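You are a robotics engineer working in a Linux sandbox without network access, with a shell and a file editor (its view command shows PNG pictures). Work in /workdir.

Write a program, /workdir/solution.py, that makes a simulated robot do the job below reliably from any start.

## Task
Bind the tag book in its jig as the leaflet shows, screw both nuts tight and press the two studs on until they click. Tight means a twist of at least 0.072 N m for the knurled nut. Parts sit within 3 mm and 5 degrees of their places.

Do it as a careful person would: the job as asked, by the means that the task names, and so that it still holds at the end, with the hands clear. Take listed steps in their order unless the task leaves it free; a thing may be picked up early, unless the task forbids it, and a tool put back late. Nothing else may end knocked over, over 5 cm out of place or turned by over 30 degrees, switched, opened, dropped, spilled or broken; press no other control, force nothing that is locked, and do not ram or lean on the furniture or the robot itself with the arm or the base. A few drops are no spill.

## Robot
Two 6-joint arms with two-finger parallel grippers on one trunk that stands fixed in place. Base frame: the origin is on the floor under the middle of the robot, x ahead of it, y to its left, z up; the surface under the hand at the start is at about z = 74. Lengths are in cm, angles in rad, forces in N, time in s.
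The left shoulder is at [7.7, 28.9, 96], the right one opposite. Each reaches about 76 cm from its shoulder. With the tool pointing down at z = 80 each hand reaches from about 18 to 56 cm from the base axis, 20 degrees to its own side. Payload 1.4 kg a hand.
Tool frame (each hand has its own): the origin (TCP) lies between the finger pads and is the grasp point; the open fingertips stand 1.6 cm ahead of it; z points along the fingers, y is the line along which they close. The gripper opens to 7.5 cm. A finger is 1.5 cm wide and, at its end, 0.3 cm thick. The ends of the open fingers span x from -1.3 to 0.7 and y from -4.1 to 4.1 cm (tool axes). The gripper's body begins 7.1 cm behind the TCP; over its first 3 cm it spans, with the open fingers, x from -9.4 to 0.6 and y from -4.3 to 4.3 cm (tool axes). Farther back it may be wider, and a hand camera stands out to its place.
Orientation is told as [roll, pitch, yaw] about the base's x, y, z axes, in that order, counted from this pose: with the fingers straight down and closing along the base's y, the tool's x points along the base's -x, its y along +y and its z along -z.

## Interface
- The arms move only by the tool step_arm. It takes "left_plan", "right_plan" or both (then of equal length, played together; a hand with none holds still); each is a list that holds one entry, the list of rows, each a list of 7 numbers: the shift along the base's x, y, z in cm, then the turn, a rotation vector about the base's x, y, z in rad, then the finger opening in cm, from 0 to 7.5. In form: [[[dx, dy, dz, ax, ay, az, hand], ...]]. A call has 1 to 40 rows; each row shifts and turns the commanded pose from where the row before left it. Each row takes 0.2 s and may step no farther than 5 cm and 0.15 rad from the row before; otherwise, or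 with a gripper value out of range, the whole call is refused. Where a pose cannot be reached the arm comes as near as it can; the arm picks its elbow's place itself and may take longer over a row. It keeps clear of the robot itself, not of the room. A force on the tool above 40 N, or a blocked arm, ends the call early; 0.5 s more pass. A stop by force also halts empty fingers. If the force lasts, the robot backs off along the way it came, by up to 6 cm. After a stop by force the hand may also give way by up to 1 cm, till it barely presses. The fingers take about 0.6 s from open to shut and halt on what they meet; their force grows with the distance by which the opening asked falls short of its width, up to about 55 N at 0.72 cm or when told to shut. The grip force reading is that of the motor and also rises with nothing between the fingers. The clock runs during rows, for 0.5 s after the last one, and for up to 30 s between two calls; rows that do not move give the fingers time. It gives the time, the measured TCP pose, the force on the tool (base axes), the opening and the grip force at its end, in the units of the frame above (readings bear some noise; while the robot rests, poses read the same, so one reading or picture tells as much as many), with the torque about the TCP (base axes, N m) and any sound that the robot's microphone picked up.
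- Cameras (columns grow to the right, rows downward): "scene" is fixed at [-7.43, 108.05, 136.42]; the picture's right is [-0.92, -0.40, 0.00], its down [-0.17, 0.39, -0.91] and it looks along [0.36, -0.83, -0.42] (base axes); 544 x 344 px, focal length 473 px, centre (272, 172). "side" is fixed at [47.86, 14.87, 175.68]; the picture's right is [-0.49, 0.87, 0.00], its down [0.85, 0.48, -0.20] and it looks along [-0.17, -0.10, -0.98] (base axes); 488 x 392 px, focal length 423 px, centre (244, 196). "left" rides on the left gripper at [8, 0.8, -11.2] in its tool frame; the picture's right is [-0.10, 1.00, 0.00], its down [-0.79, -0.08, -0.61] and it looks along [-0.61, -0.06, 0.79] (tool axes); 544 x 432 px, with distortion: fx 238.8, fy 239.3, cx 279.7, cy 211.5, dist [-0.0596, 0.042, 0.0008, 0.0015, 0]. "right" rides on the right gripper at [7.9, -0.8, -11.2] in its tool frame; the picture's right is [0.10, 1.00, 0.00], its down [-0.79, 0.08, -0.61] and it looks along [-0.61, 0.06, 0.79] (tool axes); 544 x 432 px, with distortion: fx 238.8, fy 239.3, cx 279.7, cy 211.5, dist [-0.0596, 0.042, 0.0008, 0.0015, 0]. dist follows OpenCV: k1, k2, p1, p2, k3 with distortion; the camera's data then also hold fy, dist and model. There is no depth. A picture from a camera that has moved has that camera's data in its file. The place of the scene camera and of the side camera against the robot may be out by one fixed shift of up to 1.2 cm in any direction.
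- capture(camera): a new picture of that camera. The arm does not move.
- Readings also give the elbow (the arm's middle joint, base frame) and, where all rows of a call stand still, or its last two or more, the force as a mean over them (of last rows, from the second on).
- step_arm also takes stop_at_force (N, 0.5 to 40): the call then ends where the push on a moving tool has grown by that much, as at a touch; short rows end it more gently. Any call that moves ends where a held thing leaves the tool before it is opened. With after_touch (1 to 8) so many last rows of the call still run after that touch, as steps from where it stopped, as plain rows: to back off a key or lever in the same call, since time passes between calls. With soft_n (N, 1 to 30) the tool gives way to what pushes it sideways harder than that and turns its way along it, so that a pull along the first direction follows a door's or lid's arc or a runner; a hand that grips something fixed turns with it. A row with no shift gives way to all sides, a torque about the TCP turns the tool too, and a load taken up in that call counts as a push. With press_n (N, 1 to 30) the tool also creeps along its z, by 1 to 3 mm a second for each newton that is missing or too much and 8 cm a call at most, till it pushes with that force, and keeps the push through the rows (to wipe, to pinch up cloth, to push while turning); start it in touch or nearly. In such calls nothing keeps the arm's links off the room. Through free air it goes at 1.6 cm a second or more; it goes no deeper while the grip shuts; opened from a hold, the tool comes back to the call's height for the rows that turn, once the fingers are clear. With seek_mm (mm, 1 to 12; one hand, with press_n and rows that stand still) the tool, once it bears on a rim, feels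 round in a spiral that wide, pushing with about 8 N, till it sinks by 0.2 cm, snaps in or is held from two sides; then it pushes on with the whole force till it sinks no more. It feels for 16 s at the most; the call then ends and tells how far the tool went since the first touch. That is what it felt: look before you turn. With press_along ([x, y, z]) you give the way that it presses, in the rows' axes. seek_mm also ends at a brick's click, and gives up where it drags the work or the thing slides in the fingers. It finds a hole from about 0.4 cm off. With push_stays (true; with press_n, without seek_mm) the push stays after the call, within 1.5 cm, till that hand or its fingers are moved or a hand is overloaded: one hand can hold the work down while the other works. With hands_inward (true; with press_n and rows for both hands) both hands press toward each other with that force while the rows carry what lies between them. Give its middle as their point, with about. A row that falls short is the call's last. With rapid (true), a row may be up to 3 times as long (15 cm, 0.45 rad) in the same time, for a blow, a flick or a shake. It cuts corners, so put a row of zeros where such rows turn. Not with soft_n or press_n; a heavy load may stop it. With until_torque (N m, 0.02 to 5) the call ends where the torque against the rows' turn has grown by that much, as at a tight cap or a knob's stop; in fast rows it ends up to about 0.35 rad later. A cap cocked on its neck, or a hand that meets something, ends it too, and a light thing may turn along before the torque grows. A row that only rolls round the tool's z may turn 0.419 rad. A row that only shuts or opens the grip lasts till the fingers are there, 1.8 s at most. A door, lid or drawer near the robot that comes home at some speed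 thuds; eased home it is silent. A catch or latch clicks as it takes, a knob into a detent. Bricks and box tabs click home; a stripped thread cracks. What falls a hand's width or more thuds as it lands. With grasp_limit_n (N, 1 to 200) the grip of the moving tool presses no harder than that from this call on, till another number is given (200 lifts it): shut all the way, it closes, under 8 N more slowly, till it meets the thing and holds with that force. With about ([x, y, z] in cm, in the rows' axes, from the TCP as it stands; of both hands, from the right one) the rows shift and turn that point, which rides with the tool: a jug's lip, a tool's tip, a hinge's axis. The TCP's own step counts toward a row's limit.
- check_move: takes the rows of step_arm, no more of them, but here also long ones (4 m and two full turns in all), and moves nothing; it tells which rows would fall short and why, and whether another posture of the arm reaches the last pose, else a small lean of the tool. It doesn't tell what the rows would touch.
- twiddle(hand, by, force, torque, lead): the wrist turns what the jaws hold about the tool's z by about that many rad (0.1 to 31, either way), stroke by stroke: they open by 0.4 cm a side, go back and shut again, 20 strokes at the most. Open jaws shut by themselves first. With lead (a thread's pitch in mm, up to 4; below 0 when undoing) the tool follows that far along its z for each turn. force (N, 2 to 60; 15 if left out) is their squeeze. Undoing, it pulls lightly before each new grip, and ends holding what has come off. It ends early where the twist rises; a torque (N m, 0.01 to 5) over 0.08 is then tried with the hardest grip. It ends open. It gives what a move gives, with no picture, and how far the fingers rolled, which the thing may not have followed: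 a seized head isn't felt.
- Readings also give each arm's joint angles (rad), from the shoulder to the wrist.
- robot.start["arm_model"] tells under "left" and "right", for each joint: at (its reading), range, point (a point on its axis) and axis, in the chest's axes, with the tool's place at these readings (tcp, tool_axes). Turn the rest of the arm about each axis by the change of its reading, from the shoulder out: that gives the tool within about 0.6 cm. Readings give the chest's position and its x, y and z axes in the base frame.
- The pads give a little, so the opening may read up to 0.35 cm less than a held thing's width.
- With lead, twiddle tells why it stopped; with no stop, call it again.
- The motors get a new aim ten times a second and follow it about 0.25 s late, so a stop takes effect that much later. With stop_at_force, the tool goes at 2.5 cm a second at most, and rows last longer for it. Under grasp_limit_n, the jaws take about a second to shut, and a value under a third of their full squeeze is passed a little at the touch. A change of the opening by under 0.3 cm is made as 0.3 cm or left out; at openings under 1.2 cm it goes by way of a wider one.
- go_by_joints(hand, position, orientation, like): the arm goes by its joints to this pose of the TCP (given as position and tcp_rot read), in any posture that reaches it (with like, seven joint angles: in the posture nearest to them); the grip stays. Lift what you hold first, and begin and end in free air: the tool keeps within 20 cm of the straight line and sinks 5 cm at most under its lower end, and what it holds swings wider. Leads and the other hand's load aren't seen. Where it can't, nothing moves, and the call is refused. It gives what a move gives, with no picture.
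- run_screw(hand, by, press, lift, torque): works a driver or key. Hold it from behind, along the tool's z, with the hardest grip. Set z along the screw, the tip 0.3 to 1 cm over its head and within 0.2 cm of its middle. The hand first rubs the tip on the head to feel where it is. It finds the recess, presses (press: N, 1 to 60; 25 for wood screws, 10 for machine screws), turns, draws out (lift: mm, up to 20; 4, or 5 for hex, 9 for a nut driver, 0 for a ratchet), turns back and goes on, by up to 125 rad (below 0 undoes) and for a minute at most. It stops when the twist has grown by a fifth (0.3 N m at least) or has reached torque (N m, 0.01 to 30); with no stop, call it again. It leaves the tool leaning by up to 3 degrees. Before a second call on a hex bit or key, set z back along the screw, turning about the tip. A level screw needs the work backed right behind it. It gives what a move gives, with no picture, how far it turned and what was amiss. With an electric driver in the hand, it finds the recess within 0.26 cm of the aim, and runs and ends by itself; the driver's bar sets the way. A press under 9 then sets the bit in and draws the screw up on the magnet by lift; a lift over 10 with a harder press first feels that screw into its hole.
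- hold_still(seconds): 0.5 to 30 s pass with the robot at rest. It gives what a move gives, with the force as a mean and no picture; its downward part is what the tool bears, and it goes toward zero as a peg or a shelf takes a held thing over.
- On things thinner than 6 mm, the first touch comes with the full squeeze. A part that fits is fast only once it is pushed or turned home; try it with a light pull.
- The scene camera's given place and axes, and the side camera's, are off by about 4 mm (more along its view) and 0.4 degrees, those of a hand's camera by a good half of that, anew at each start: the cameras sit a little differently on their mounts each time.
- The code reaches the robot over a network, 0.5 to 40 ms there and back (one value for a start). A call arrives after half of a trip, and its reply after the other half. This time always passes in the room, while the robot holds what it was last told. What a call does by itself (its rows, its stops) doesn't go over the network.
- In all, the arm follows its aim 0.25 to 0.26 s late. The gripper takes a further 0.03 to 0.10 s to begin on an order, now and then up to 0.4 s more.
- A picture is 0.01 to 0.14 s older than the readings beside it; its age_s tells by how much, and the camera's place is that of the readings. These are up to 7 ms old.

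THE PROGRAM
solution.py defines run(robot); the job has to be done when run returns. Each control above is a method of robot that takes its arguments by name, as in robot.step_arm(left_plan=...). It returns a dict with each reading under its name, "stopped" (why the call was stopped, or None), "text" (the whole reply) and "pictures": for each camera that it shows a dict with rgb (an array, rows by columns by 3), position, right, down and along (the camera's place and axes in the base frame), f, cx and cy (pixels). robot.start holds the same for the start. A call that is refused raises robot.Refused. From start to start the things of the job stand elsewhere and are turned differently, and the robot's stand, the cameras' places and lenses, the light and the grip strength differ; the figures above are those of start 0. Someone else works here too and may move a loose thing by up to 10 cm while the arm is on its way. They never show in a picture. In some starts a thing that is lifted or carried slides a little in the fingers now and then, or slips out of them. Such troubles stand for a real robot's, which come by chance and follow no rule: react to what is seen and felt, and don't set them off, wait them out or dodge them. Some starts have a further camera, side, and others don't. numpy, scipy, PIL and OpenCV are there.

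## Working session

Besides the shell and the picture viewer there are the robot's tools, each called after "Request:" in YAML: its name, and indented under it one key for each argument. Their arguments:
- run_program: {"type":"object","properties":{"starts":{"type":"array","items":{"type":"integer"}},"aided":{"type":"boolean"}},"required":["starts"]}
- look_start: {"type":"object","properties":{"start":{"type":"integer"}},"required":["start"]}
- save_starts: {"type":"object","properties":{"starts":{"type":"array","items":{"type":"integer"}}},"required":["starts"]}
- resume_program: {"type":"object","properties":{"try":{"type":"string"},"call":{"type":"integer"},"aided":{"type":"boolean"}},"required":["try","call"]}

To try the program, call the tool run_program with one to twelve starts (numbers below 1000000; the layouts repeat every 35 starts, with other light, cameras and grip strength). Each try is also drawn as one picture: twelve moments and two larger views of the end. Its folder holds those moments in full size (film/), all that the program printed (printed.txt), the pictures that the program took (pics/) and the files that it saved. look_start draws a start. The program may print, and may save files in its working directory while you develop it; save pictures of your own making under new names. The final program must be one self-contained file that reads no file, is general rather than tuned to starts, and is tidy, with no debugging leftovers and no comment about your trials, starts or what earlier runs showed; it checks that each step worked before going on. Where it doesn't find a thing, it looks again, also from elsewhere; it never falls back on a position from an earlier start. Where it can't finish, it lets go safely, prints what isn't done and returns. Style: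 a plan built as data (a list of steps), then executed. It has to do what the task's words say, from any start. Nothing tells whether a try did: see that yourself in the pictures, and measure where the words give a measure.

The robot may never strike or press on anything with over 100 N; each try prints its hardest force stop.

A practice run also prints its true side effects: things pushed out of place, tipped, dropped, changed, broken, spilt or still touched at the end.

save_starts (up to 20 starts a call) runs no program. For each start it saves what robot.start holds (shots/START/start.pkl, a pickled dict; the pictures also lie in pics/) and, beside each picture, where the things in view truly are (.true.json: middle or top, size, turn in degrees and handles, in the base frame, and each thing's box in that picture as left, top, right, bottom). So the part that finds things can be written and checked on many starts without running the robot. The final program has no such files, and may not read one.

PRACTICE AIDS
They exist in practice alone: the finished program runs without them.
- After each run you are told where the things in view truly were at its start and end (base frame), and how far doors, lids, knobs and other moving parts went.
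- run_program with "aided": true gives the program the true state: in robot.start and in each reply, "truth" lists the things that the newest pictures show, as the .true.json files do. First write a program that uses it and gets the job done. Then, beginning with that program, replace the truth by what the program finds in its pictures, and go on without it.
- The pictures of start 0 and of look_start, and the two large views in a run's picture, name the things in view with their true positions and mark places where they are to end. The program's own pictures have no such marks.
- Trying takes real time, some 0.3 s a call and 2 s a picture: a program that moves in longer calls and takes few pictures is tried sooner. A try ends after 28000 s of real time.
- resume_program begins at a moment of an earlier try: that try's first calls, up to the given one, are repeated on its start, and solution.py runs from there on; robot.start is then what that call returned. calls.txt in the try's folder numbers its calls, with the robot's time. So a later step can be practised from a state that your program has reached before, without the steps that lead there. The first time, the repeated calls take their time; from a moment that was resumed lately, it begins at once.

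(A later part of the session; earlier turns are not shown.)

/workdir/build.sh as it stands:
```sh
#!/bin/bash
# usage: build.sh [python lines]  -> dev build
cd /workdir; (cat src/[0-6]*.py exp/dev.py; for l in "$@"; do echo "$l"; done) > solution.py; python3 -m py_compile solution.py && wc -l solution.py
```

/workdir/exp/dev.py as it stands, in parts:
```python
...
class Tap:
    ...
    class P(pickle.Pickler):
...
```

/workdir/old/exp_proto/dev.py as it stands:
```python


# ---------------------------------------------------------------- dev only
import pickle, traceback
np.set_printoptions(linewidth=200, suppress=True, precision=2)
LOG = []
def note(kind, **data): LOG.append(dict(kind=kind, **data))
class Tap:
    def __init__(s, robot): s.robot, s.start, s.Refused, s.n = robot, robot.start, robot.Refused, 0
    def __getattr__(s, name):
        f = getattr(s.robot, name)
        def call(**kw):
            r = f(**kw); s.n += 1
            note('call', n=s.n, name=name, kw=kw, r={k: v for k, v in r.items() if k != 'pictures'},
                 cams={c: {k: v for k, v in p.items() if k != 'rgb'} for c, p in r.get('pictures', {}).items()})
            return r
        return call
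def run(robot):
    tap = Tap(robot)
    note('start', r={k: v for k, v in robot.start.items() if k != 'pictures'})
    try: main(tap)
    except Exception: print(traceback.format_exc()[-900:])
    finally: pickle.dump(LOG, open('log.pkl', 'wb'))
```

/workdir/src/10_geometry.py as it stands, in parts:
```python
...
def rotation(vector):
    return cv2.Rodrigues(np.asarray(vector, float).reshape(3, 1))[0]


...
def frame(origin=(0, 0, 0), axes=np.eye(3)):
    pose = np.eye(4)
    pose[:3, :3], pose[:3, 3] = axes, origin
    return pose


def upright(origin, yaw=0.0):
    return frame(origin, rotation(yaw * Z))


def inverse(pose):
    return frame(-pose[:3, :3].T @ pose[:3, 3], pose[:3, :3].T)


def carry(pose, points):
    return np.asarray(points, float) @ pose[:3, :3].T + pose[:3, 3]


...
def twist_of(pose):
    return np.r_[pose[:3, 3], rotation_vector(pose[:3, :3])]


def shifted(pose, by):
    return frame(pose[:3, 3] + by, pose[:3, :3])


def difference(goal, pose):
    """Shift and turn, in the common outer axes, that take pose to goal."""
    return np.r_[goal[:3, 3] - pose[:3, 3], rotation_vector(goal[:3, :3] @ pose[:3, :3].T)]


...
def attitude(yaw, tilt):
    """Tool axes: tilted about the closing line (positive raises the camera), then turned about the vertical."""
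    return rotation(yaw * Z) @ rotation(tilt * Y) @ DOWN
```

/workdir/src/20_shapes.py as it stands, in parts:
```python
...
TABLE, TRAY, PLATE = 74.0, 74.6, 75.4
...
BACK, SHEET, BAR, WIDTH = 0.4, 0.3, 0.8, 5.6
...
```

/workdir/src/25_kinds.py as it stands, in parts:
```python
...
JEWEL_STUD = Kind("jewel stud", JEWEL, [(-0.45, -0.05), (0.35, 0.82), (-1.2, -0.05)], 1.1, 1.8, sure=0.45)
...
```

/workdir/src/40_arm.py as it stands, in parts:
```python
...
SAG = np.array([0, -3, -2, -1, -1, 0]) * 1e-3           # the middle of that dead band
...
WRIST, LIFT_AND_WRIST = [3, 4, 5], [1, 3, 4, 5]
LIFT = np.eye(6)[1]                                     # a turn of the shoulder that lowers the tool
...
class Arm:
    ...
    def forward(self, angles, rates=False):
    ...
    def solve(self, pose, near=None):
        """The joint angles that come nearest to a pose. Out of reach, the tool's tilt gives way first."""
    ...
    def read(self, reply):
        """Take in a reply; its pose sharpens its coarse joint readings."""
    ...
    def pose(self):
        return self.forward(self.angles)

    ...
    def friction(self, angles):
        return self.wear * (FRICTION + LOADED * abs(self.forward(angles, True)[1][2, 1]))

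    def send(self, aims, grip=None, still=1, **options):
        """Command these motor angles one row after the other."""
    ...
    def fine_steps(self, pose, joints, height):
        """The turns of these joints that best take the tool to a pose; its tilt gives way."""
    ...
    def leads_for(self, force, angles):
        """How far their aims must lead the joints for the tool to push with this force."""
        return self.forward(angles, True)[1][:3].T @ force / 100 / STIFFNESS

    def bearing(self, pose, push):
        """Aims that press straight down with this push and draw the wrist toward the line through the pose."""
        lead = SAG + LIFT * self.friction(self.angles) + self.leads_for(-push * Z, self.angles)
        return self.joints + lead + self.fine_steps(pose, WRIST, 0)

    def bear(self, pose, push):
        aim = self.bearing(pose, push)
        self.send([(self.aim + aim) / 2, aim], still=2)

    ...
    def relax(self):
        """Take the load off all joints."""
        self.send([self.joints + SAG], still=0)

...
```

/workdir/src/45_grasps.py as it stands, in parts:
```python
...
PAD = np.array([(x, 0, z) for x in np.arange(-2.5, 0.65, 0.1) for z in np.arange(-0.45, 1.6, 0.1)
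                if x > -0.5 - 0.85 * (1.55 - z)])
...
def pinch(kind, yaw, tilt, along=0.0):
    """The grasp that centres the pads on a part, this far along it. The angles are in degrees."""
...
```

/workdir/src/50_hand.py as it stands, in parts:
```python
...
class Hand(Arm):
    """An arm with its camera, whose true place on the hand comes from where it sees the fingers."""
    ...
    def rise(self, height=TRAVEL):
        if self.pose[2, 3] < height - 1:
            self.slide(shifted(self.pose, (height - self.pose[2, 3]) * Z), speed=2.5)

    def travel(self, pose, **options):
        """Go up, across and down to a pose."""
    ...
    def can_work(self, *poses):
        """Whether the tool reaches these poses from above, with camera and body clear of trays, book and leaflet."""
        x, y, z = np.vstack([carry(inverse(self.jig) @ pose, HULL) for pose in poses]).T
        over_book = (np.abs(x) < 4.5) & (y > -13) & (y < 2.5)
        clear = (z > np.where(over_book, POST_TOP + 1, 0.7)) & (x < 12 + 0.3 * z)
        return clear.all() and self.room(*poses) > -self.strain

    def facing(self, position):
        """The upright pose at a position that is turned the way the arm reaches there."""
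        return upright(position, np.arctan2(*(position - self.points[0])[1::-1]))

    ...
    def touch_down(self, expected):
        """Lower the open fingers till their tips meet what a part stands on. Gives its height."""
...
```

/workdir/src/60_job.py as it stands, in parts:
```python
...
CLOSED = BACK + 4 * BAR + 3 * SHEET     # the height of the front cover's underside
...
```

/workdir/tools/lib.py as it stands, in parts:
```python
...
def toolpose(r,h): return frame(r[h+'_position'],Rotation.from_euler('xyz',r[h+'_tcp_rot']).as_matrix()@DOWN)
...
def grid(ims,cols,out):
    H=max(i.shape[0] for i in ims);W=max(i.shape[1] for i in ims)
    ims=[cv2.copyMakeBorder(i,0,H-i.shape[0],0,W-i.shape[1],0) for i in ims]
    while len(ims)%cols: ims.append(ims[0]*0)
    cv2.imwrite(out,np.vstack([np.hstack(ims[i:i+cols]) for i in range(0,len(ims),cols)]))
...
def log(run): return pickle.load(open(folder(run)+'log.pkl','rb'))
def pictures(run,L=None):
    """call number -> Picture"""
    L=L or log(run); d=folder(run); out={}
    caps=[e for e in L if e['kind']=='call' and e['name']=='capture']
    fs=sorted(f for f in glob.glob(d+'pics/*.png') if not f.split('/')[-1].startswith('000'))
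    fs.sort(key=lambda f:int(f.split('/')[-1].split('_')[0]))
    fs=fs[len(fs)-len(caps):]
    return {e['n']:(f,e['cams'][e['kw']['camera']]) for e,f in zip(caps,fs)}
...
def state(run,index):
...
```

```bash
cd /workdir/tools; cat > n11.py <<'E'
from lib import *
np.set_printoptions(precision=2)
# fingertip height over the part's underside and lateral place at each take_hold fit
for run in sys.argv[1:]:
    out=[]
    for e in log(run):
        if e['kind']=='fit' and e['by'][-1]=='take_hold' and e['shape'] in('PAGE','COVER'):
            tool=e['camera']@inverse(e['mount']); P=e['camera']@e['pose']
            out.append('%d z%.2f tip%+.2f'%(e['n'],P[2,3],carry(inverse(P)@tool,PAD)[:,2].min()))
    print(run,' | '.join(out[:14]))
E
python3 n11.py 029:39 029:54 029:48 029:62 029:79 029:45; python3 ev.py 029:45 136 215 fit,trouble,search | cut -c1-130 | head -30; python3 - <<'E'
from lib import *
L=log('029:45')
for e in L:
    if e['kind']=='look' and 150<e['n']<210: print(e['n'],e['side'],e['by'],e['camera'][:3,3].round())
E
```

```text
029:39 86 z75.26 tip-0.03 | 150 z75.26 tip-0.17 | 168 z73.82 tip+0.17 | 175 z73.83 tip+0.21 | 179 z73.80 tip+0.15 | 185 z73.81 tip+0.21 | 215 z73.81 tip+0.14 | 221 z73.79 tip+0.22 | 227 z73.82 tip+0.15 | 232 z73.82 tip+0.18 | 263 z73.80 tip+0.16 | 270 z73.80 tip+0.16 | 275 z73.82 tip+0.20 | 279 z73.82 tip+0.17
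029:54 85 z75.53 tip-0.11 | 172 z75.37 tip-0.06 | 191 z74.02 tip+0.10 | 260 z75.44 tip-0.18 | 322 z75.27 tip-0.36 | 341 z73.99 tip+0.13 | 349 z73.97 tip+0.13 | 356 z73.97 tip+0.19 | 361 z73.99 tip+0.14 | 393 z73.98 tip+0.19 | 401 z73.98 tip+0.16 | 405 z73.99 tip+0.18 | 411 z73.99 tip+0.13 | 444 z73.99 tip+0.20
029:48 84 z75.43 tip-0.27 | 151 z75.34 tip-0.14 | 170 z74.09 tip+0.04 | 232 z75.52 tip-0.00 | 334 z75.25 tip+0.05 | 354 z74.10 tip+0.03
029:62 66 z75.32 tip-0.24 | 166 z75.32 tip-0.03 | 186 z73.96 tip+0.08 | 279 z75.33 tip-0.08 | 361 z75.43 tip-0.03 | 381 z73.95 tip+0.09
029:79 86 z75.09 tip-0.18 | 151 z75.44 tip-0.11 | 170 z73.87 tip+0.13 | 175 z73.88 tip+0.09 | 244 z75.29 tip-0.27 | 330 z75.36 tip-0.33 | 350 z73.92 tip+0.06
029:45 84 z75.37 tip-0.13 | 146 z75.54 tip-0.11
  136 inspect JIG 0.93/361  [46.88, 10.63, 75.39] [0, 0, 1, 1, 0, 0]
  136 inspect SPACER 0.90/63  [46.91, 10.58, 76.95] [0, -1, 1, -9, -4, -1]
  136 inspect SPACER 0.89/62  [46.91, 10.6, 76.97] [0, 0, -2, -9, -4, -1]
  136 inspect SPACER 0.85/61  [46.79, 10.65, 77.05] [-1, 0, -4, -8, -1, 0]
  141 fit_loose cream page 0.99/161 1.00 [38.26, -10.18, 75.52] [-1, 2, -1, 10, 7, 1]
  146 take_hold PAGE 0.88/166  [38.2, -10.12, 75.54] [-1, 1, 0, -2, 1, 1]
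  149 check_load PAGE 0.82/132  [38.32, -10.12, 83.75] [0, 0, 0, 0, -16, -1]
  160 fit_loose cream page 0.26/54 0.00 [33.54, 9.49, 73.72] [-15, 1, -3, -3, 14, 12]
  160 fit_loose cream page 0.53/72 1.00 [26.13, 2.59, 74.15] [-2, 5, 1, 4, 6, -5]
  163 fit_loose cream page 0.51/49 1.00 [39.46, 17.36, 73.59] [17, 8, -14, -35, 16, -21]
  163 fit_loose cream page 0.50/67 0.00 [46.68, 15.99, 74.96] [-7, -1, 0, 9, -18, 11]
  173 fit_loose cream page 0.51/58 1.00 [29.36, -8.4, 74.97] [2, -9, 0, 19, 19, 10]
  173 fit_loose cream page 0.50/53 1.00 [29.36, -18.63, 75.2] [-2, 5, 2, -6, -3, 6]
  175 fit_loose cream page 0.47/83 0.00 [40.09, -4.96, 75.8] [-6, 0, 8, -3, -33, 47]
  175 fit_loose cream page 0.46/68 0.00 [50.55, -4.94, 75.95] [2, -2, 9, 3, 21, 46]
  179 fit_loose cream page 0.47/51 1.00 [38.57, 17.21, 74.86] [8, 7, -1, -40, 75, 5]
  179 fit_loose cream page 0.55/70 0.00 [36.79, 14.83, 75.86] [3, -3, 9, -57, 44, -7]
  179 fit_loose cream page 0.47/62 0.00 [47.68, 16.28, 74.45] [-9, 7, -5, -7, -13, 16]
  191 fit_loose cream page 0.55/49 1.00 [39.41, -4.99, 75.77] [-6, 4, 8, -13, -27, 41]
  191 fit_loose cream page 0.51/57 1.00 [50.06, -4.99, 75.89] [2, -4, 9, 4, 27, 44]
  195 fit_loose cream page 0.49/64 1.00 [37.76, 16.57, 75.46] [1, 3, 5, -43, 61, 0]
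  197 fit_loose cream page 0.53/57 0.00 [47.55, 16.27, 74.35] [-1, 3, -7, -13, -24, -102]
  207 trouble {'wall': '1798347528.8286853', 'cpu': '30.884353403', 'text': 'no cream page is to be seen'}
  215 inspect JIG 0.95/312  [46.94, 10.63, 75.26] [1, 0, -1, 1, -4, 0]
  215 inspect PAGE 0.52/72  [46.86, 10.68, 77.53] [-1, 0, 0, 16, 4, 7]
  215 inspect PAGE 0.58/79  [46.84, 10.58, 77.42] [-1, 0, -4, -38, -4, 9]
  215 inspect PAGE 0.50/68  [46.85, 10.61, 77.45] [-1, 0, -7, -83, -10, 2]
  215 inspect PAGE 0.48/71  [46.74, 10.65, 78.58] [-2, 0, 1, 15, 0, 10]
  215 inspect PAGE 0.48/72  [46.74, 10.66, 78.61] [-2, 0, -2, 16, -5, 9]
  215 inspect PAGE 0.45/81  [46.98, 10.64, 79.43] [1, 0, 4, 22, -8, 4]
160 left approach [36. 21. 86.]
163 left survey [ 25.   6. 106.]
165 left survey [ 35.   6. 106.]
167 left survey [ 36.  28. 106.]
169 left survey [ 25.  34. 106.]
173 right survey [ 26. -20. 105.]
175 right survey [ 36. -14. 105.]
179 left survey [ 29.   6. 106.]
181 left survey [ 37.   7. 106.]
183 left survey [ 38.  28. 106.]
185 left survey [ 29.  34. 106.]
189 right survey [ 29. -20. 105.]
191 right survey [ 39. -14. 105.]
195 left survey [ 22.   6. 106.]
197 left survey [ 32.   6. 106.]
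199 left survey [ 32.  28. 106.]
201 left survey [ 22.  34. 106.]
205 right survey [ 23. -20. 105.]
207 right survey [ 33. -14. 105.]
```

```bash
cd /workdir/tools; python3 - <<'E'
from lib import *
P=pictures('029:45')
ims=[cv2.imread(P[n][0])[::-1,::-1].copy() for n in (160,163,165,195)]
grid(ims,2,'/workdir/v/a.png')
E
```

```text
(no output)
```

View /workdir/v/a.png

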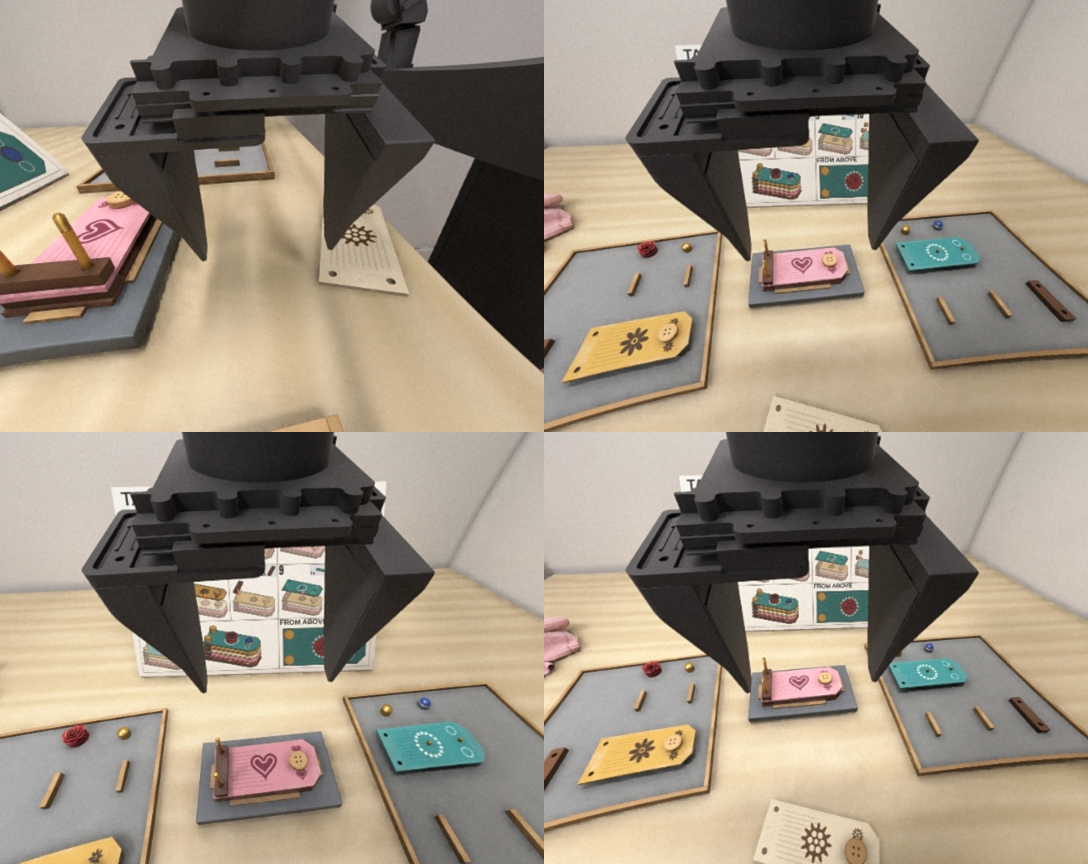

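```bash
cd /workdir/tools; cat n4.py; for b in 023 024 029; do python3 n4.py $b | cut -c1-330; done; cat > n12.py <<'E'
from lib import *
np.set_printoptions(precision=1)
# changes of the part's pose in the fingers between two looks, and lost grips
for d in sorted(glob.glob('/workdir/runs/02[349]_start*')):
    run=d.split('/')[-1].replace('_start',':'); out=[]; picks=0
    try: L=log(run)
    except Exception: continue
    last=None
    for e in L:
        if e['kind']=='fit' and e['by'][-1]=='check_load':
            tw=twist_of(inverse(e['guess'])@e['pose'])*[10,10,10,1e3,1e3,1e3]; picks+=e['by'][0]=='pick'
            if e['backed']>.6 and (np.abs(tw[:3]).max()>3 or np.abs(tw[3:]).max()>90): out.append('%d %s %s %.2f %s'%(e['n'],e['by'][0],e['shape'],e['backed'],tw.round().astype(int).tolist()))
        if e['kind']=='trouble' and ('held' in e['text'] or 'shifted' in e['text'] or 'left' in e['text']): out.append('%d %s'%(e['n'],e['text'][:70]))
    print(run,picks,' | '.join(out[:4]))
E
python3 n12.py | cut -c1-260
```

```text
from lib import *
import os
# things that lay on a tray/table and then lay elsewhere (not relay spot); also grip force
for d in sorted(glob.glob('/workdir/runs/%s_start*'%sys.argv[1])):
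    r=d.split('start')[-1]; L=log(sys.argv[1]+':'+r); seen=[]; out=[]; step=0; F=[]
    for e in L:
        if e['kind']=='step': step=e['index']
        if e['kind'] not in('start','call'): continue
        if e['r'].get('left_grasp_force',0)>20 and e['kw'].get('grasp_limit_n',200)>100 and step<9: F.append(e['r']['left_grasp_force'])
        if e['r'].get('heard') not in(None,'snap'): out.append((e['n'],e['r']['heard']))
        for t in e['r'].get('truth',[]):
            c=np.array(t['centre'])
            if (c[2]>76.6 and t['name']!='back cover'): continue
            if not any(n==t['name'] and np.linalg.norm(c[:2]-p[:2])<1.5 for n,p in seen):
                seen.append((t['name'],c))
                if e['n']>27:
                    J=[p for n,p in seen if n=='back cover'][0]; rel=c-J
                    if np.linalg.norm(rel[:2]-[-12,-1.2])>1.8 and np.linalg.norm(rel[:2]-[0,5.3])>1: out.append((e['n'],step,t['name'],rel[:2].round().tolist(),c[2],t.get('tilt')))
    print(r,'grip %.0f'%np.median(F or [0]),out[:5])
0 grip 55 [(173, 5, 'spacer bar', [2.0, -32.0], np.float64(75.0), 0)]
16 grip 57 []
18 grip 52 []
19 grip 60 [(34, 1, 'spacer bar', [-11.0, -30.0], np.float64(75.0), 0), (116, 1, 'pink t-shirt', [14.0, 55.0], np.float64(76.2), None)]
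2 grip 52 []
3 grip 59 [(415, 7, 'spacer bar', [3.0, 9.0], np.float64(76.5), 0), (415, 7, 'back cover', [3.0, 4.0], np.float64(78.5), 0)]
32 grip 50 []
6 grip 0 []
19 grip 60 [(80, 2, 'pink t-shirt', [14.0, 55.0], np.float64(76.2), None), (420, 9, 'knurled nut', [-10.0, 7.0], np.float64(74.7), 0)]
2 grip 52 [(162, 1, 'back cover', [-1.0, 1.0], np.float64(78.5), 0), (167, 1, 'back cover', [-4.0, 2.0], np.float64(78.6), 14), (264, 1, 'back cover', [1.0, 1.0], np.float64(78.5), 0)]
35 grip 55 [(716, 10, 'back cover', [-1.0, 1.0], np.float64(78.6), 6), (719, 10, 'spacer bar', [2.0, 5.0], np.float64(76.5), 0), (767, 10, 'spacer bar', [4.0, 5.0], np.float64(76.5), 0), (870, 10, 'back cover', [2.0, 1.0], np.float64(79.2), 13)]
36 grip 54 [(119, 3, 'spacer bar', [-1.0, 35.0], np.float64(75.0), 0), (1040, 10, 'back cover', [-5.0, 1.0], np.float64(78.6), 4), (1041, 10, 'spacer bar', [-0.0, 4.0], np.float64(76.6), 2), (1048, 10, 'back cover', [-6.0, 2.0], np.float64(78.3), 4), (1050, 10, 'back cover', [-3.0, 10.0], np.float64(78.0), 11)]
38 grip 59 [(79, 2, 'pink t-shirt', [14.0, 55.0], np.float64(76.2), None)]
44 grip 53 []
46 grip 54 [(427, 9, 'spacer bar', [1.0, 7.0], np.float64(76.5), 1), (427, 9, 'back cover', [-3.0, 4.0], np.float64(78.6), 1), (437, 9, 'spacer bar', [4.0, 6.0], np.float64(76.5), 1), (437, 9, 'back cover', [3.0, 11.0], np.float64(78.6), 1), (447, 9, 'spacer bar', [3.0, 4.0], np.float64(76.6), 3)]
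51 grip 57 [(771, 9, 'back cover', [-4.0, 1.0], np.float64(79.3), 10), (792, 9, 'knurled nut', [1.0, -24.0], np.float64(75.3), 0)]
53 grip 52 [(655, 9, 'back cover', [-1.0, 1.0], np.float64(78.6), 3), (657, 9, 'back cover', [-3.0, 7.0], np.float64(78.7), 4), (659, 9, 'back cover', [-3.0, 13.0], np.float64(76.8), 91)]
6 grip 51 [(167, 4, 'cream page', [-18.0, 4.0], np.float64(74.5), 0)]
60 grip 60 [(93, 2, 'pink t-shirt', [14.0, 55.0], np.float64(76.2), None), (563, 9, 'back cover', [2.0, -0.0], np.float64(79.4), 39), (565, 9, 'knurled nut', [5.0, 6.0], np.float64(76.6), 90), (565, 9, 'back cover', [4.0, -0.0], np.float64(78.4), 90)]
67 grip 50 [(105, 3, 'spacer bar', [-1.0, -34.0], np.float64(75.0), 0)]
39 grip 55 [(78, 2, 'pink t-shirt', [14.0, 55.0], np.float64(76.2), None)]
45 grip 55 [(159, 4, 'cream page', [-20.0, -0.0], np.float64(74.5), 0)]
48 grip 50 [(111, 3, 'spacer bar', [-2.0, 29.0], np.float64(75.0), 0)]
54 grip 60 [(77, 2, 'pink t-shirt', [14.0, 55.0], np.float64(76.2), None), (131, 3, 'spacer bar', [-18.0, 5.0], np.float64(74.4), 0)]
62 grip 56 []
79 grip 53 [(111, 3, 'pink t-shirt', [14.0, 55.0], np.float64(76.2), None), (428, 9, 'knurled nut', [4.0, 6.0], np.float64(76.1), 0)]
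023:0 12 
023:16 10 463 the left arm cannot reach [47. -4. 85.] | 467 the left arm cannot reach [47. -4. 85.] | 471 the left arm cannot reach [47. -4. 85.] | 475 the left arm cannot reach [48. -4. 85.]
023:18 12 372 the left arm stopped: stopped in row 8 (left hand): the held thing lef
023:19 5 
023:2 2 
023:3 10 404 the left arm stopped: stopped in row 6 (left hand): the arm was blocke
023:32 8 
023:6 0 23 the left arm has no viewpoint near [ 34  -6 102]
024:19 17 573 pick NUT 0.90 [3, 0, -3, 14, 0, 0] | 857 the left arm stopped: stopped in row 26 (left hand): the held thing le | 946 the nut is not held as it should be | 1056 the nut is not held as it should be
024:2 2 46 the spacer bar is not held as it should be | 264 the left arm stopped: stopped in row 6 (left hand): the arm was blocke
024:35 15 514 the nut is not held as it should be | 715 the nut is not held as it should be | 882 the left arm stopped: stopped in row 8 (left hand): the force on the t | 883 the left arm stopped: stopped in row 3 (left hand): the force on the t
024:36 15 840 the nut is not held as it should be | 962 the nut is not held as it should be | 1050 the left arm stopped: stopped in row 27 (left hand): the held thing le
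024:38 5 
024:44 1 56 the left arm stopped: stopped in row 4 (left hand): the force on the t | 72 the left arm stopped: stopped in row 6 (left hand): the force on the t | 73 the left arm stopped: stopped in row 1 (left hand): the force on the t | 74 the left arm stopped
024:46 17 454 the nut is not held as it should be
024:51 13 738 the left arm stopped: stopped in row 18 (left hand): the held thing le | 778 the nut is not held as it should be | 810 the nut is not held as it should be
024:53 18 664 the nut is not held as it should be
024:6 14 631 the nut is not held as it should be | 668 the nut is not held as it should be | 726 the nut is not held as it should be | 766 the left arm stopped: stopped in row 20 (left hand): the held thing le
024:60 18 563 the nut is not held as it should be
024:67 22 755 the left arm stopped: stopped in row 29 (left hand): the held thing le | 826 the left arm stopped: stopped in row 27 (left hand): the held thing le
029:39 5 
029:45 5 
029:48 20 819 pick JEWEL 0.86 [-3, 1, 3, 20, 54, 0]
029:54 19 
029:62 17 913 the left arm stopped: stopped in row 4 (left hand): the arm was blocke | 963 the left arm stopped: stopped in row 4 (left hand): the arm was blocke | 992 the left arm stopped: stopped in row 4 (left hand): the arm was blocke | 1036 the left arm s
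029:79 14 404 pick NUT 1.00 [-4, 0, 1, 12, 22, 0] | 430 the nut is not held as it should be
```

```bash
cd /workdir/tools; cat > n13.py <<'E'
from lib import *
np.set_printoptions(precision=1)
# command lead in each pressing call
for run in sys.argv[1:]:
    L=log(run); cmd=toolpose(L[0]['r'],'left'); show={e['n'] for e in L if e['kind']=='press'}
    for e in L:
        if e['kind']=='call' and e['name']=='step_arm' and 'left_plan' in e['kw']:
            for row in np.array(e['kw']['left_plan'][0]): cmd=frame(cmd[:3,3]+row[:3],rotation(np.radians(np.degrees(row[3:6]).round(2)))@cmd[:3,:3])
            M=toolpose(e['r'],'left')
            if e['n'] in show or e['r']['stopped']:
                d=difference(cmd,M); print(run,e['n'],'lead',d[:3],'%.1f'%np.linalg.norm(d[:3]),(d[3:]*1e3).round(),'z %.2f'%M[2,3],'F',e['r']['left_ft_force'],e['r'].get('heard'),(e['r']['stopped'] or '')[30:60])
            if e['r']['stopped']: cmd=M
E
python3 n13.py 029:48 029:54 029:62 | cut -c1-170
```

```text
029:48 727 lead [-0.8  0.5 -2. ] 2.3 [34. 52. -4.] z 82.27 F [-6.0, 5.2, 5.3] None 
029:48 728 lead [-1.1  0.8 -2.9] 3.2 [41. 59. -2.] z 82.19 F [-7.0, 5.1, 7.5] None 
029:48 729 lead [-1.3  1.  -3.6] 3.9 [51. 70. -2.] z 82.10 F [-5.3, 4.4, 10.9] None 
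029:48 730 lead [-1.4  1.1 -4.2] 4.6 [57. 77. -2.] z 81.98 F [-5.7, 5.0, 12.1] snap 
029:48 916 lead [-0.8  0.7 -2.8] 3.0 [45. 45. -7.] z 82.51 F [-7.9, 7.0, 5.5] None 
029:48 917 lead [-0.9  1.  -3.6] 3.9 [61. 56. -6.] z 82.43 F [-6.0, 4.9, 9.2] None 
029:48 918 lead [-1.1  1.3 -4.4] 4.7 [72. 65. -6.] z 82.34 F [-7.8, 7.0, 10.9] None 
029:48 919 lead [-1.3  1.5 -5.2] 5.5 [78. 67. -7.] z 82.19 F [-7.8, 6.3, 13.6] snap 
029:54 861 lead [-1.2  0.3 -2.6] 2.9 [31. 62.  6.] z 82.13 F [-1.8, 1.5, 6.3] None 
029:54 862 lead [-1.8  0.5 -3.4] 3.9 [37. 86.  4.] z 82.03 F [-8.8, 4.9, 7.8] None 
029:54 863 lead [-2.4  0.6 -4.3] 4.9 [ 43. 111.   3.] z 81.96 F [-6.8, 3.9, 9.2] None 
029:54 864 lead [-3.   0.8 -5.1] 6.0 [ 46. 137.   2.] z 81.92 F [-5.7, 3.8, 13.3] snap 
029:62 910 lead [-2.3  2.  -4.4] 5.4 [ 88. 117.   0.] z 82.23 F [-8.5, 6.6, 6.2] None 
029:62 911 lead [-3.5  3.  -5.9] 7.5 [131. 167.  -1.] z 82.13 F [-2.8, 2.2, 8.4] None 
029:62 912 lead [-4.7  3.9 -7.1] 9.4 [170. 213.   0.] z 81.96 F [0.8, -1.8, 10.4] None 
029:62 913 lead [-6.1  5.2 -8.9] 12.0 [223. 274.   2.] z 82.43 F [-1.3, 0.9, 2.2] None the arm was blocked; the comma
029:62 960 lead [-2.6  2.2 -4.4] 5.6 [ 99. 121.   3.] z 82.02 F [-3.7, 2.8, 7.5] None 
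029:62 961 lead [-3.7  3.1 -5.9] 7.6 [140. 169.   2.] z 81.87 F [-6.9, 5.7, 9.3] None 
029:62 962 lead [-4.9  4.1 -7.1] 9.5 [178. 215.   1.] z 81.73 F [-5.2, 5.2, 11.5] None 
029:62 963 lead [-6.4  5.4 -8.8] 12.2 [230. 276.   2.] z 82.22 F [-1.5, 0.8, 1.8] None the arm was blocked (hand on s
029:62 989 lead [-2.7  2.1 -4.5] 5.7 [ 99. 121.  -2.] z 82.22 F [-0.9, 1.2, 7.5] None 
029:62 990 lead [-3.8  3.1 -6. ] 7.8 [138. 167.   0.] z 82.09 F [-5.0, 3.8, 8.8] None 
029:62 991 lead [-4.9  4.1 -7.2] 9.6 [179. 216.  -2.] z 81.95 F [-4.8, 4.1, 12.7] None 
029:62 992 lead [-6.4  5.3 -9. ] 12.3 [229. 277.  -1.] z 82.47 F [-1.7, 0.7, 2.3] None the arm was blocked; the comma
029:62 1033 lead [-2.6  2.2 -4.5] 5.7 [101. 124.   0.] z 82.01 F [-3.4, 3.0, 8.3] None 
029:62 1034 lead [-3.9  3.1 -6. ] 7.8 [140. 170.  -1.] z 81.84 F [-3.7, 3.9, 11.1] None 
029:62 1035 lead [-5.   4.1 -7.3] 9.7 [178. 216.   2.] z 81.74 F [-4.7, 4.2, 12.2] None 
029:62 1036 lead [-6.5  5.4 -9. ] 12.3 [229. 275.  -1.] z 82.23 F [-1.7, 1.1, 2.1] None the arm was blocked (hand on s
```

```bash
cd /workdir/tools; cat n6.py | head -30; cat > n14.py <<'E'
from lib import *
import copy
np.set_printoptions(precision=1)
job=state('029:48',1)
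for h in (job.worker,job.helper): h.offsets=np.zeros(6); h.shift=np.zeros(3); h.strain=0
for x,y in ((57,-4),(57,1),(57,6),(52,-9),(52,-4),(47,-9),(52,11),(52,6),(42,-4),(42,1),(47,6)):
    out=[]
    for name,off in (('post+',(1.9,0)),('rose',(0,-5)),('jewel',(0,-9.2))):
        for h in (job.worker,job.helper):
            h.jig=upright([x,y+5.3,PLATE]); p=carry(h.jig,[*off,CLOSED+SHEET]); r='none'
            for tilt in range(0,-55,-5):
                g=pinch(JEWEL_STUD,0,tilt)
                if h.can_work(h.facing(p)@g,h.facing(p+2.5*Z)@g):
                    q=h.solve(h.facing(p)@g); ls=[]
                    for sl in (0,10):
                        F=18*(-Z+np.tan(np.radians(sl))*h.facing(p)[:3,0]); lead=SAG+LIFT*h.friction(q)+h.leads_for(F,q); d=difference(h.forward(q+lead),h.forward(q)); ls.append('%4.1f/%.2f'%(np.linalg.norm(d[:3]),np.linalg.norm(d[3:])))
                    r='%3d %s'%(tilt,' '.join(ls)); break
            out.append('%s %s %-23s'%(name[0],h.side[0],r))
    print((x,y),'|'.join(out[2:]))
E
python3 n14.py
```

```text
from lib import *
# reach: strain needed for each seat and each fetch, all layouts from saved truth
base=state('024:35',1); KN={'spacer bar':SPACER_BAR,'pink page':PINK_PAGE,'cream page':CREAM_PAGE,'gold page':GOLD_PAGE,'teal front cover':FRONT_COVER,'knurled nut':KNURLED_NUT,'red rose stud':ROSE_STUD,'blue jewel stud':JEWEL_STUD}
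for s in map(int,sys.argv[1:]):
    T=truth(s); j=base; jt=([t for t in T if t['name'] in('back cover','binding jig')]+[{'centre':[57,-4]}])[0]['centre']; J=frame([jt[0],jt[1]+5.3,PLATE]); out=[]
    for h in (j.worker,j.helper): h.home=h.jig=J; h.offsets=np.zeros(6); h.shift=np.zeros(3); h.limits[0,2]=STRAIGHT_ELBOW
    for t in sorted(T,key=lambda t:t['name']):
        K=KN.get(t['name'])
        if not K: continue
        if K is KNURLED_NUT: us=[j.easiest(j.screwing_grasps,carry(J,[x,0,CLOSED+SHEET])) for x in (1.9,-1.9)]; us=[lambda g=g:g for g in us]
        elif K.round: g=j.easiest(j.pressing_grasps,K,frame([0,-5 if K is ROSE_STUD else -9.2,CLOSED+SHEET])); us=[lambda:g]
        else: us=[partial(j.threading_grasps,K,frame(z*Z)) for z in ((.4,3.7) if K is SPACER_BAR else (2.3,))]
        y=np.radians((t['yaw']+45)%90-45); P=upright([*t['centre'][:2],TRAY+.4*(K.height==SHEET)],y)@frame(-K.middle); r=''
        for u in us:
            try: p=j.easiest(j.plan_fetch,K,inverse(J)@P,u); r+=('d' if p[3] is None else p[0].side[0])+str([0,.16,.25,.33].index(j.worker.strain))
            except OutOfReach: r+='XX'
        out.append(K.name[:2]+':'+r)
    print(s,jt[:2],' '.join(out),flush=True)
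(57, -4) r l -35 14.8/0.46 12.5/0.34|r r -30 12.6/0.39 10.3/0.27|j l -40 16.7/0.51 14.4/0.41|j r -25 10.9/0.33  8.7/0.21
(57, 1) r l -30 12.8/0.40 10.6/0.28|r r -35 14.5/0.45 12.1/0.34|j l -35 14.7/0.46 12.4/0.34|j r -30 12.6/0.39 10.3/0.28
(57, 6) r l -25 11.1/0.34  8.9/0.21|r r -40 16.4/0.51 14.1/0.40|j l -30 12.8/0.40 10.5/0.28|j r -35 14.5/0.45 12.2/0.34
(52, -9) r l -35 14.6/0.45 12.2/0.34|r r -15  7.6/0.21  6.1/0.08|j l -40 16.6/0.51 14.3/0.40|j r -10  6.5/0.14  5.7/0.02
(52, -4) r l -25 11.2/0.34  9.1/0.22|r r -20  9.1/0.27  7.2/0.15|j l -35 14.5/0.45 12.1/0.34|j r -15  7.7/0.21  6.2/0.08
(47, -9) r l -25 11.1/0.34  9.0/0.22|r r   0  5.7/0.02  6.4/0.10|j l -30 13.0/0.40 10.8/0.28|j r   0  5.3/0.02  6.1/0.11
(52, 11) r l -10  6.7/0.15  5.8/0.02|r r -35 14.8/0.46 12.6/0.34|j l -15  7.8/0.21  6.3/0.08|j r -30 12.9/0.40 10.7/0.28
(52, 6) r l -15  7.9/0.21  6.4/0.09|r r -30 12.8/0.40 10.5/0.28|j l -20  9.4/0.27  7.4/0.15|j r -25 11.0/0.33  8.8/0.21
(42, -4) r l -10  6.6/0.15  5.8/0.02|r r   0  5.3/0.02  6.1/0.11|j l -15  8.0/0.21  6.5/0.09|j r   0  4.8/0.01  5.8/0.11
(42, 1) r l   0  5.7/0.02  6.4/0.10|r r  -5  5.9/0.08  5.8/0.04|j l -10  6.5/0.14  5.6/0.02|j r   0  5.4/0.02  6.2/0.10
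(47, 6) r l  -5  5.8/0.08  5.8/0.04|r r -20  9.5/0.27  7.6/0.15|j l -10  6.7/0.15  5.8/0.02|j r -15  7.9/0.21  6.4/0.09
```

```bash
cd /workdir; cat > exp/e34.py <<'E'
def main(robot):
    h = Hand(robot, 'left')
    def show(tag):
        d = difference(h.forward(h.aim), h.forward(h.joints))
        print(tag, 'lead %.1f/%.2f' % (np.linalg.norm(d[:3]), np.linalg.norm(d[3:])), (h.aim - h.joints).round(2), h.pose[:3, 3].round(1), h.reply['left_ft_force'])
    def trial(pos, tilt, slant, pushes):
        F = h.facing(np.array(pos, float)); goal = F @ frame(axes=attitude(0, np.radians(tilt)))
        h.travel(shifted(goal, 2 * Z), grip=0); h.touch_down(TABLE); goal = h.pose; last = None
        for push in pushes:
            force = push * (-Z + np.tan(np.radians(slant)) * F[:3, 0])
            aim = h.joints + SAG + LIFT * h.friction(h.angles) + h.leads_for(force, h.angles) + h.fine_steps(goal, WRIST, 0)
            d = difference(h.forward(aim), h.forward(h.joints)); now = '%d N lead %.1f/%.2f %s' % (push, np.linalg.norm(d[:3]), np.linalg.norm(d[3:]), (aim - h.joints).round(2))
            try: h.send([(h.aim + aim) / 2, aim], still=2)
            except Interrupted as e: print(pos, tilt, slant, 'last ok', last, '| stop', now, str(e)[40:80]); break
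            last = now + str(h.reply['left_ft_force'])
        else: print(pos, tilt, slant, 'all ok', last)
        h.relax(); h.rise()
    trial([35, 8, 75.5], -35, 0, np.arange(8, 30, 1.5))
    trial([56, 19, 75.5], -25, 25, np.arange(10, 37, 2))
    trial([56, 19, 75.5], -35, 10, np.arange(10, 30, 1.5))
    # the robot's own press, with the wrist's lead added by the rows
    F = h.facing(np.array([56, 19, 75.5])); goal = F @ frame(axes=attitude(0, np.radians(-35)))
    h.travel(shifted(goal, 2 * Z), grip=0); h.touch_down(TABLE); goal = h.pose
    h.bear(goal, 8); show('8')
    for push in (12, 16, 20):
        aim = h.bearing(goal, push)
        try: h.send([(h.aim + aim) / 2, aim], still=6, press_n=push, press_along=[0, 0, -1], push_stays=True)
        except Interrupted as e: print(e)
        show(push); print(h.reply['text'][:200].split('clock')[0], (difference(h.pose, goal) * [10, 10, 10, 1e3, 1e3, 1e3]).round())
E
./build.sh "$(cat exp/e34.py)"
```

```text
1607 solution.py
```

Request:
run_program:
  starts: [0]
  aided: true

```text
start 0: the program ran to its end; ended at 119 s after 71 calls; force stops 0; side effects: none; picture: runs/031_start0/film.png
truly, at the start (base frame, cm): spacer bar middle [46.1, 40.1, 75.0], turned -91.0 degrees; pink page middle [46.8, 28.9, 76.0], turned -87.0 degrees; spacer bar middle [34.5, -25.5, 75.0], turned -105.0 degrees; cream page middle [37.2, -14.6, 76.0], turned -104.0 degrees; spacer bar middle [36.9, 39.6, 75.0], turned -85.0 degrees; gold page middle [37.6, 28.4, 76.0], turned -87.0 degrees; spacer bar middle [43.4, -27.7, 75.0], turned -99.0 degrees; teal front cover middle [46.1, -16.8, 75.9], turned -104.0 degrees; knurled nut middle [52.9, 26.3, 75.3], turned -87.0 degrees; knurled nut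 middle [52.6, -15.4, 75.3], turned -104.0 degrees; red rose stud middle [53.2, 32.9, 75.6], turned -87.0 degrees; blue jewel stud middle [51.6, -21.8, 75.3], turned -104.0 degrees; back cover middle [47.0, 6.0, 78.2], turned -90.0 degrees; binding jig middle [47.0, 6.0, 74.8], turned -90.0 degrees; cover tray middle [42.2, -20.0, 74.7], turned -104.0 degrees; page tray middle [43.5, 32.7, 74.7], turned -87.0 degrees
truly, at the end (base frame, cm): spacer bar middle [46.1, 40.1, 75.0], turned -91.0 degrees; pink page middle [46.8, 28.9, 76.0], turned -87.0 degrees; spacer bar middle [34.5, -25.5, 75.0], turned -105.0 degrees; cream page middle [37.2, -14.6, 76.0], turned -104.0 degrees; spacer bar middle [36.9, 39.6, 75.0], turned -85.0 degrees; gold page middle [37.6, 28.4, 76.0], turned -87.0 degrees; spacer bar middle [43.4, -27.7, 75.0], turned -99.0 degrees; teal front cover middle [46.1, -16.8, 75.9], turned -104.0 degrees; knurled nut middle [52.9, 26.3, 75.3], turned -87.0 degrees; knurled nut middle [52.6, -15.4, 75.3], turned -104.0 degrees; red rose stud middle [53.2, 32.9, 75.6], turned -87.0 degrees; blue jewel stud middle [51.6, -21.8, 75.3], turned -104.0 degrees; back cover middle [47.0, 6.0, 78.2], turned -90.0 degrees; binding jig middle [47.0, 6.0, 74.8], turned -90.0 degrees; page tray middle [43.5, 32.7, 74.7], turned -87.0 degrees; tag book leaflet middle [70.7, 3.8, 87.3], turned -93.0 degrees
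[35, 8, 75.5] -35 0 all ok 29 N lead 12.5/0.44 [0.   0.11 0.06 0.27 0.   0.  ][1.1, 0.0, 19.1]
[56, 19, 75.5] -25 25 last ok 34 N lead 13.5/0.30 [-0.    0.18  0.05  0.06 -0.06  0.  ][-14.4, 4.7, 31.5] | stop 36 N lead 13.8/0.29 [-0.    0.18  0.05  0.05 -0.07  0.  ] left hand): the arm was blocked (hand on
[56, 19, 75.5] -35 10 all ok 29 N lead 11.6/0.28 [-0.    0.15  0.06  0.07  0.01 -0.  ][-7.6, 3.0, 30.3]
8 lead 6.0/0.18 [0.   0.06 0.03 0.09 0.   0.  ] [55.  19.1 75.3] [-6.2, 1.5, 12.9]
12 lead 8.4/0.25 [-0.    0.08  0.04  0.13  0.   -0.  ] [54.9 19.2 75.2] [-3.1, 0.5, 15.5]
 [-3.  0. -2.  3. 22. -1.]
16 lead 10.6/0.32 [0.   0.1  0.06 0.17 0.01 0.  ] [54.8 19.2 75.1] [-2.4, 1.2, 18.1]
 [-4.  0. -3.  4. 34. -2.]
20 lead 12.6/0.38 [ 0.    0.11  0.07  0.2   0.01 -0.  ] [54.6 19.2 74.9] [-2.6, 0.5, 21.2]
 [-6.  1. -4.  8. 52. -2.]
115 s
```

```bash
cd /workdir; python3 - <<'E'
s=open('exp/e34.py').read()
s=s[:s.index("    trial([35")]+'''    trial([65.5, 29, 75.5], -35, 0, np.arange(6, 30, 3))
    trial([65.5, 29, 75.5], -35, 0, np.arange(6, 30, 1))
    trial([65.5, 29, 75.5], -35, 15, np.arange(6, 30, 2))
    trial([65.5, 29, 75.5], -35, 15, np.arange(6, 30, 1))
    trial([35, 8, 75.5], -35, 0, np.arange(6, 40, 6))
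'''
s=s.replace("            last = now","            if push > 11: print('  ', now, h.pose[:3, 3].round(1), h.reply['left_ft_force']) if push % 3 == 0 else 0\n            last = now")
open('exp/e34.py','w').write(s)
E
./build.sh "$(cat exp/e34.py)"
```

```text
1601 solution.py
```

Request:
run_program:
  starts: [0]
  aided: true

```text
start 0: the program ran to its end; ended at 138 s after 86 calls; force stops 1, the hardest at 47 N; side effects: none; picture: runs/032_start0/film.png
truly, at the start (base frame, cm): spacer bar middle [46.1, 40.1, 75.0], turned -91.0 degrees; pink page middle [46.8, 28.9, 76.0], turned -87.0 degrees; spacer bar middle [34.5, -25.5, 75.0], turned -105.0 degrees; cream page middle [37.2, -14.6, 76.0], turned -104.0 degrees; spacer bar middle [36.9, 39.6, 75.0], turned -85.0 degrees; gold page middle [37.6, 28.4, 76.0], turned -87.0 degrees; spacer bar middle [43.4, -27.7, 75.0], turned -99.0 degrees; teal front cover middle [46.1, -16.8, 75.9], turned -104.0 degrees; knurled nut middle [52.9, 26.3, 75.3], turned -87.0 degrees; knurled nut middle [52.6, -15.4, 75.3], turned -104.0 degrees; red rose stud middle [53.2, 32.9, 75.6], turned -87.0 degrees; blue jewel stud middle [51.6, -21.8, 75.3], turned -104.0 degrees; back cover middle [47.0, 6.0, 78.2], turned -90.0 degrees; binding jig middle [47.0, 6.0, 74.8], turned -90.0 degrees; cover tray middle [42.2, -20.0, 74.7], turned -104.0 degrees; page tray middle [43.5, 32.7, 74.7], turned -87.0 degrees
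truly, at the end (base frame, cm): spacer bar middle [46.1, 40.1, 75.0], turned -91.0 degrees; pink page middle [46.8, 28.9, 76.0], turned -87.0 degrees; spacer bar middle [34.5, -25.5, 75.0], turned -105.0 degrees; cream page middle [37.2, -14.6, 76.0], turned -104.0 degrees; spacer bar middle [36.9, 39.6, 75.0], turned -85.0 degrees; gold page middle [37.6, 28.4, 76.0], turned -87.0 degrees; spacer bar middle [43.4, -27.7, 75.0], turned -99.0 degrees; teal front cover middle [46.1, -16.8, 75.9], turned -104.0 degrees; knurled nut middle [52.9, 26.3, 75.3], turned -87.0 degrees; knurled nut middle [52.6, -15.4, 75.3], turned -104.0 degrees; red rose stud middle [53.2, 32.9, 75.6], turned -87.0 degrees; blue jewel stud middle [51.6, -21.8, 75.3], turned -104.0 degrees; back cover middle [47.0, 6.0, 78.2], turned -90.0 degrees; binding jig middle [47.0, 6.0, 74.8], turned -90.0 degrees; page tray middle [43.5, 32.7, 74.7], turned -87.0 degrees; cover tray middle [42.2, -20.0, 74.7], turned -104.0 degrees
 0.01 -0.  ][-0.9, -0.4, 17.0] | stop 21 N lead 13.9/0.37 [ 0.    0.14  0.07  0.16  0.01 -0.  ] left hand): the arm was blocked (hand on
   12 N lead 9.4/0.26 [ 0.    0.09  0.04  0.13  0.   -0.  ] [64.2 28.9 75.2] [-3.1, -0.4, 12.9]
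[65.5, 29, 75.5] -35 0 last ok 13 N lead 10.0/0.28 [ 0.    0.1   0.04  0.14  0.   -0.  ][-6.1, -0.7, 12.5] | stop 14 N lead 10.6/0.30 [ 0.    0.1   0.04  0.15  0.   -0.  ] left hand): the arm was blocked (hand on
   12 N lead 7.0/0.16 [ 0.    0.09  0.03  0.04  0.   -0.  ] [64.4 29.1 75.3] [-7.3, -0.4, 12.6]
   18 N lead 9.7/0.22 [ 0.    0.12  0.04  0.06  0.   -0.  ] [64.3 29.1 75.2] [-7.5, 1.2, 17.5]
   24 N lead 12.3/0.28 [ 0.    0.15  0.05  0.08  0.   -0.  ] [64.3 29.1 75.1] [-10.4, 0.8, 22.8]
[65.5, 29, 75.5] -35 15 all ok 28 N lead 13.8/0.31 [ 0.    0.17  0.06  0.08  0.   -0.  ][-8.7, 0.5, 26.0]
   12 N lead 6.8/0.15 [-0.    0.09  0.03  0.03  0.01 -0.  ] [64.3 28.7 75.3] [-2.8, -0.5, 12.9]
   15 N lead 8.1/0.18 [-0.    0.1   0.03  0.04  0.01 -0.  ] [64.3 28.7 75.2] [-11.2, 1.0, 15.7]
   18 N lead 9.4/0.21 [-0.    0.12  0.04  0.05  0.01 -0.  ] [64.2 28.7 75.2] [-12.5, 0.5, 17.0]
   21 N lead 10.7/0.23 [-0.    0.13  0.05  0.05  0.01 -0.  ] [64.2 28.7 75.1] [-6.9, 0.7, 20.2]
   24 N lead 11.9/0.26 [-0.    0.15  0.05  0.06  0.01 -0.  ] [64.2 28.7 75.1] [-5.6, -0.1, 23.9]
   27 N lead 13.2/0.29 [-0.    0.16  0.06  0.07  0.02 -0.  ] [64.2 28.6 75.1] [-8.4, -0.1, 25.2]
[65.5, 29, 75.5] -35 15 last ok 28 N lead 13.5/0.30 [-0.    0.17  0.06  0.07  0.02 -0.  ][-11.4, 0.9, 25.3] | stop 29 N lead 13.8/0.30 [-0.    0.17  0.07  0.06  0.02 -0.  ] left hand): the arm was blocked (hand on
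   12 N lead 6.4/0.22 [ 0.    0.05  0.02  0.14  0.   -0.  ] [33.7  8.7 75.3] [-2.0, 2.5, 16.6]
   18 N lead 9.1/0.32 [ 0.    0.07  0.04  0.21  0.   -0.  ] [33.6  8.8 75.3] [-1.4, 2.9, 21.2]
   24 N lead 11.4/0.40 [0.   0.09 0.05 0.26 0.   0.  ] [33.4  8.9 75.2] [-0.8, 2.3, 21.4]
   30 N lead 13.6/0.48 [0.   0.11 0.06 0.31 0.   0.  ] [33.4  8.9 75.2] [0.5, 2.2, 22.2]
   36 N lead 16.1/0.58 [0.   0.13 0.07 0.37 0.   0.  ] [33.4  8.9 75.2] [-1.8, 2.7, 22.0]
[35, 8, 75.5] -35 0 all ok 36 N lead 16.1/0.58 [0.   0.13 0.07 0.37 0.   0.  ][-1.8, 2.7, 22.0]
[] 86 e 658, in send
    raise Interrupted(f"the {self.side} arm stopped: {self.reply['stopped']}")
<run_path>.Interrupted: the left arm stopped: stopped in row 4 (left hand): the force on the tool passed its limit at 47 N (the readings are from after the stop); the commanded pose is now the measured one

153 s
```

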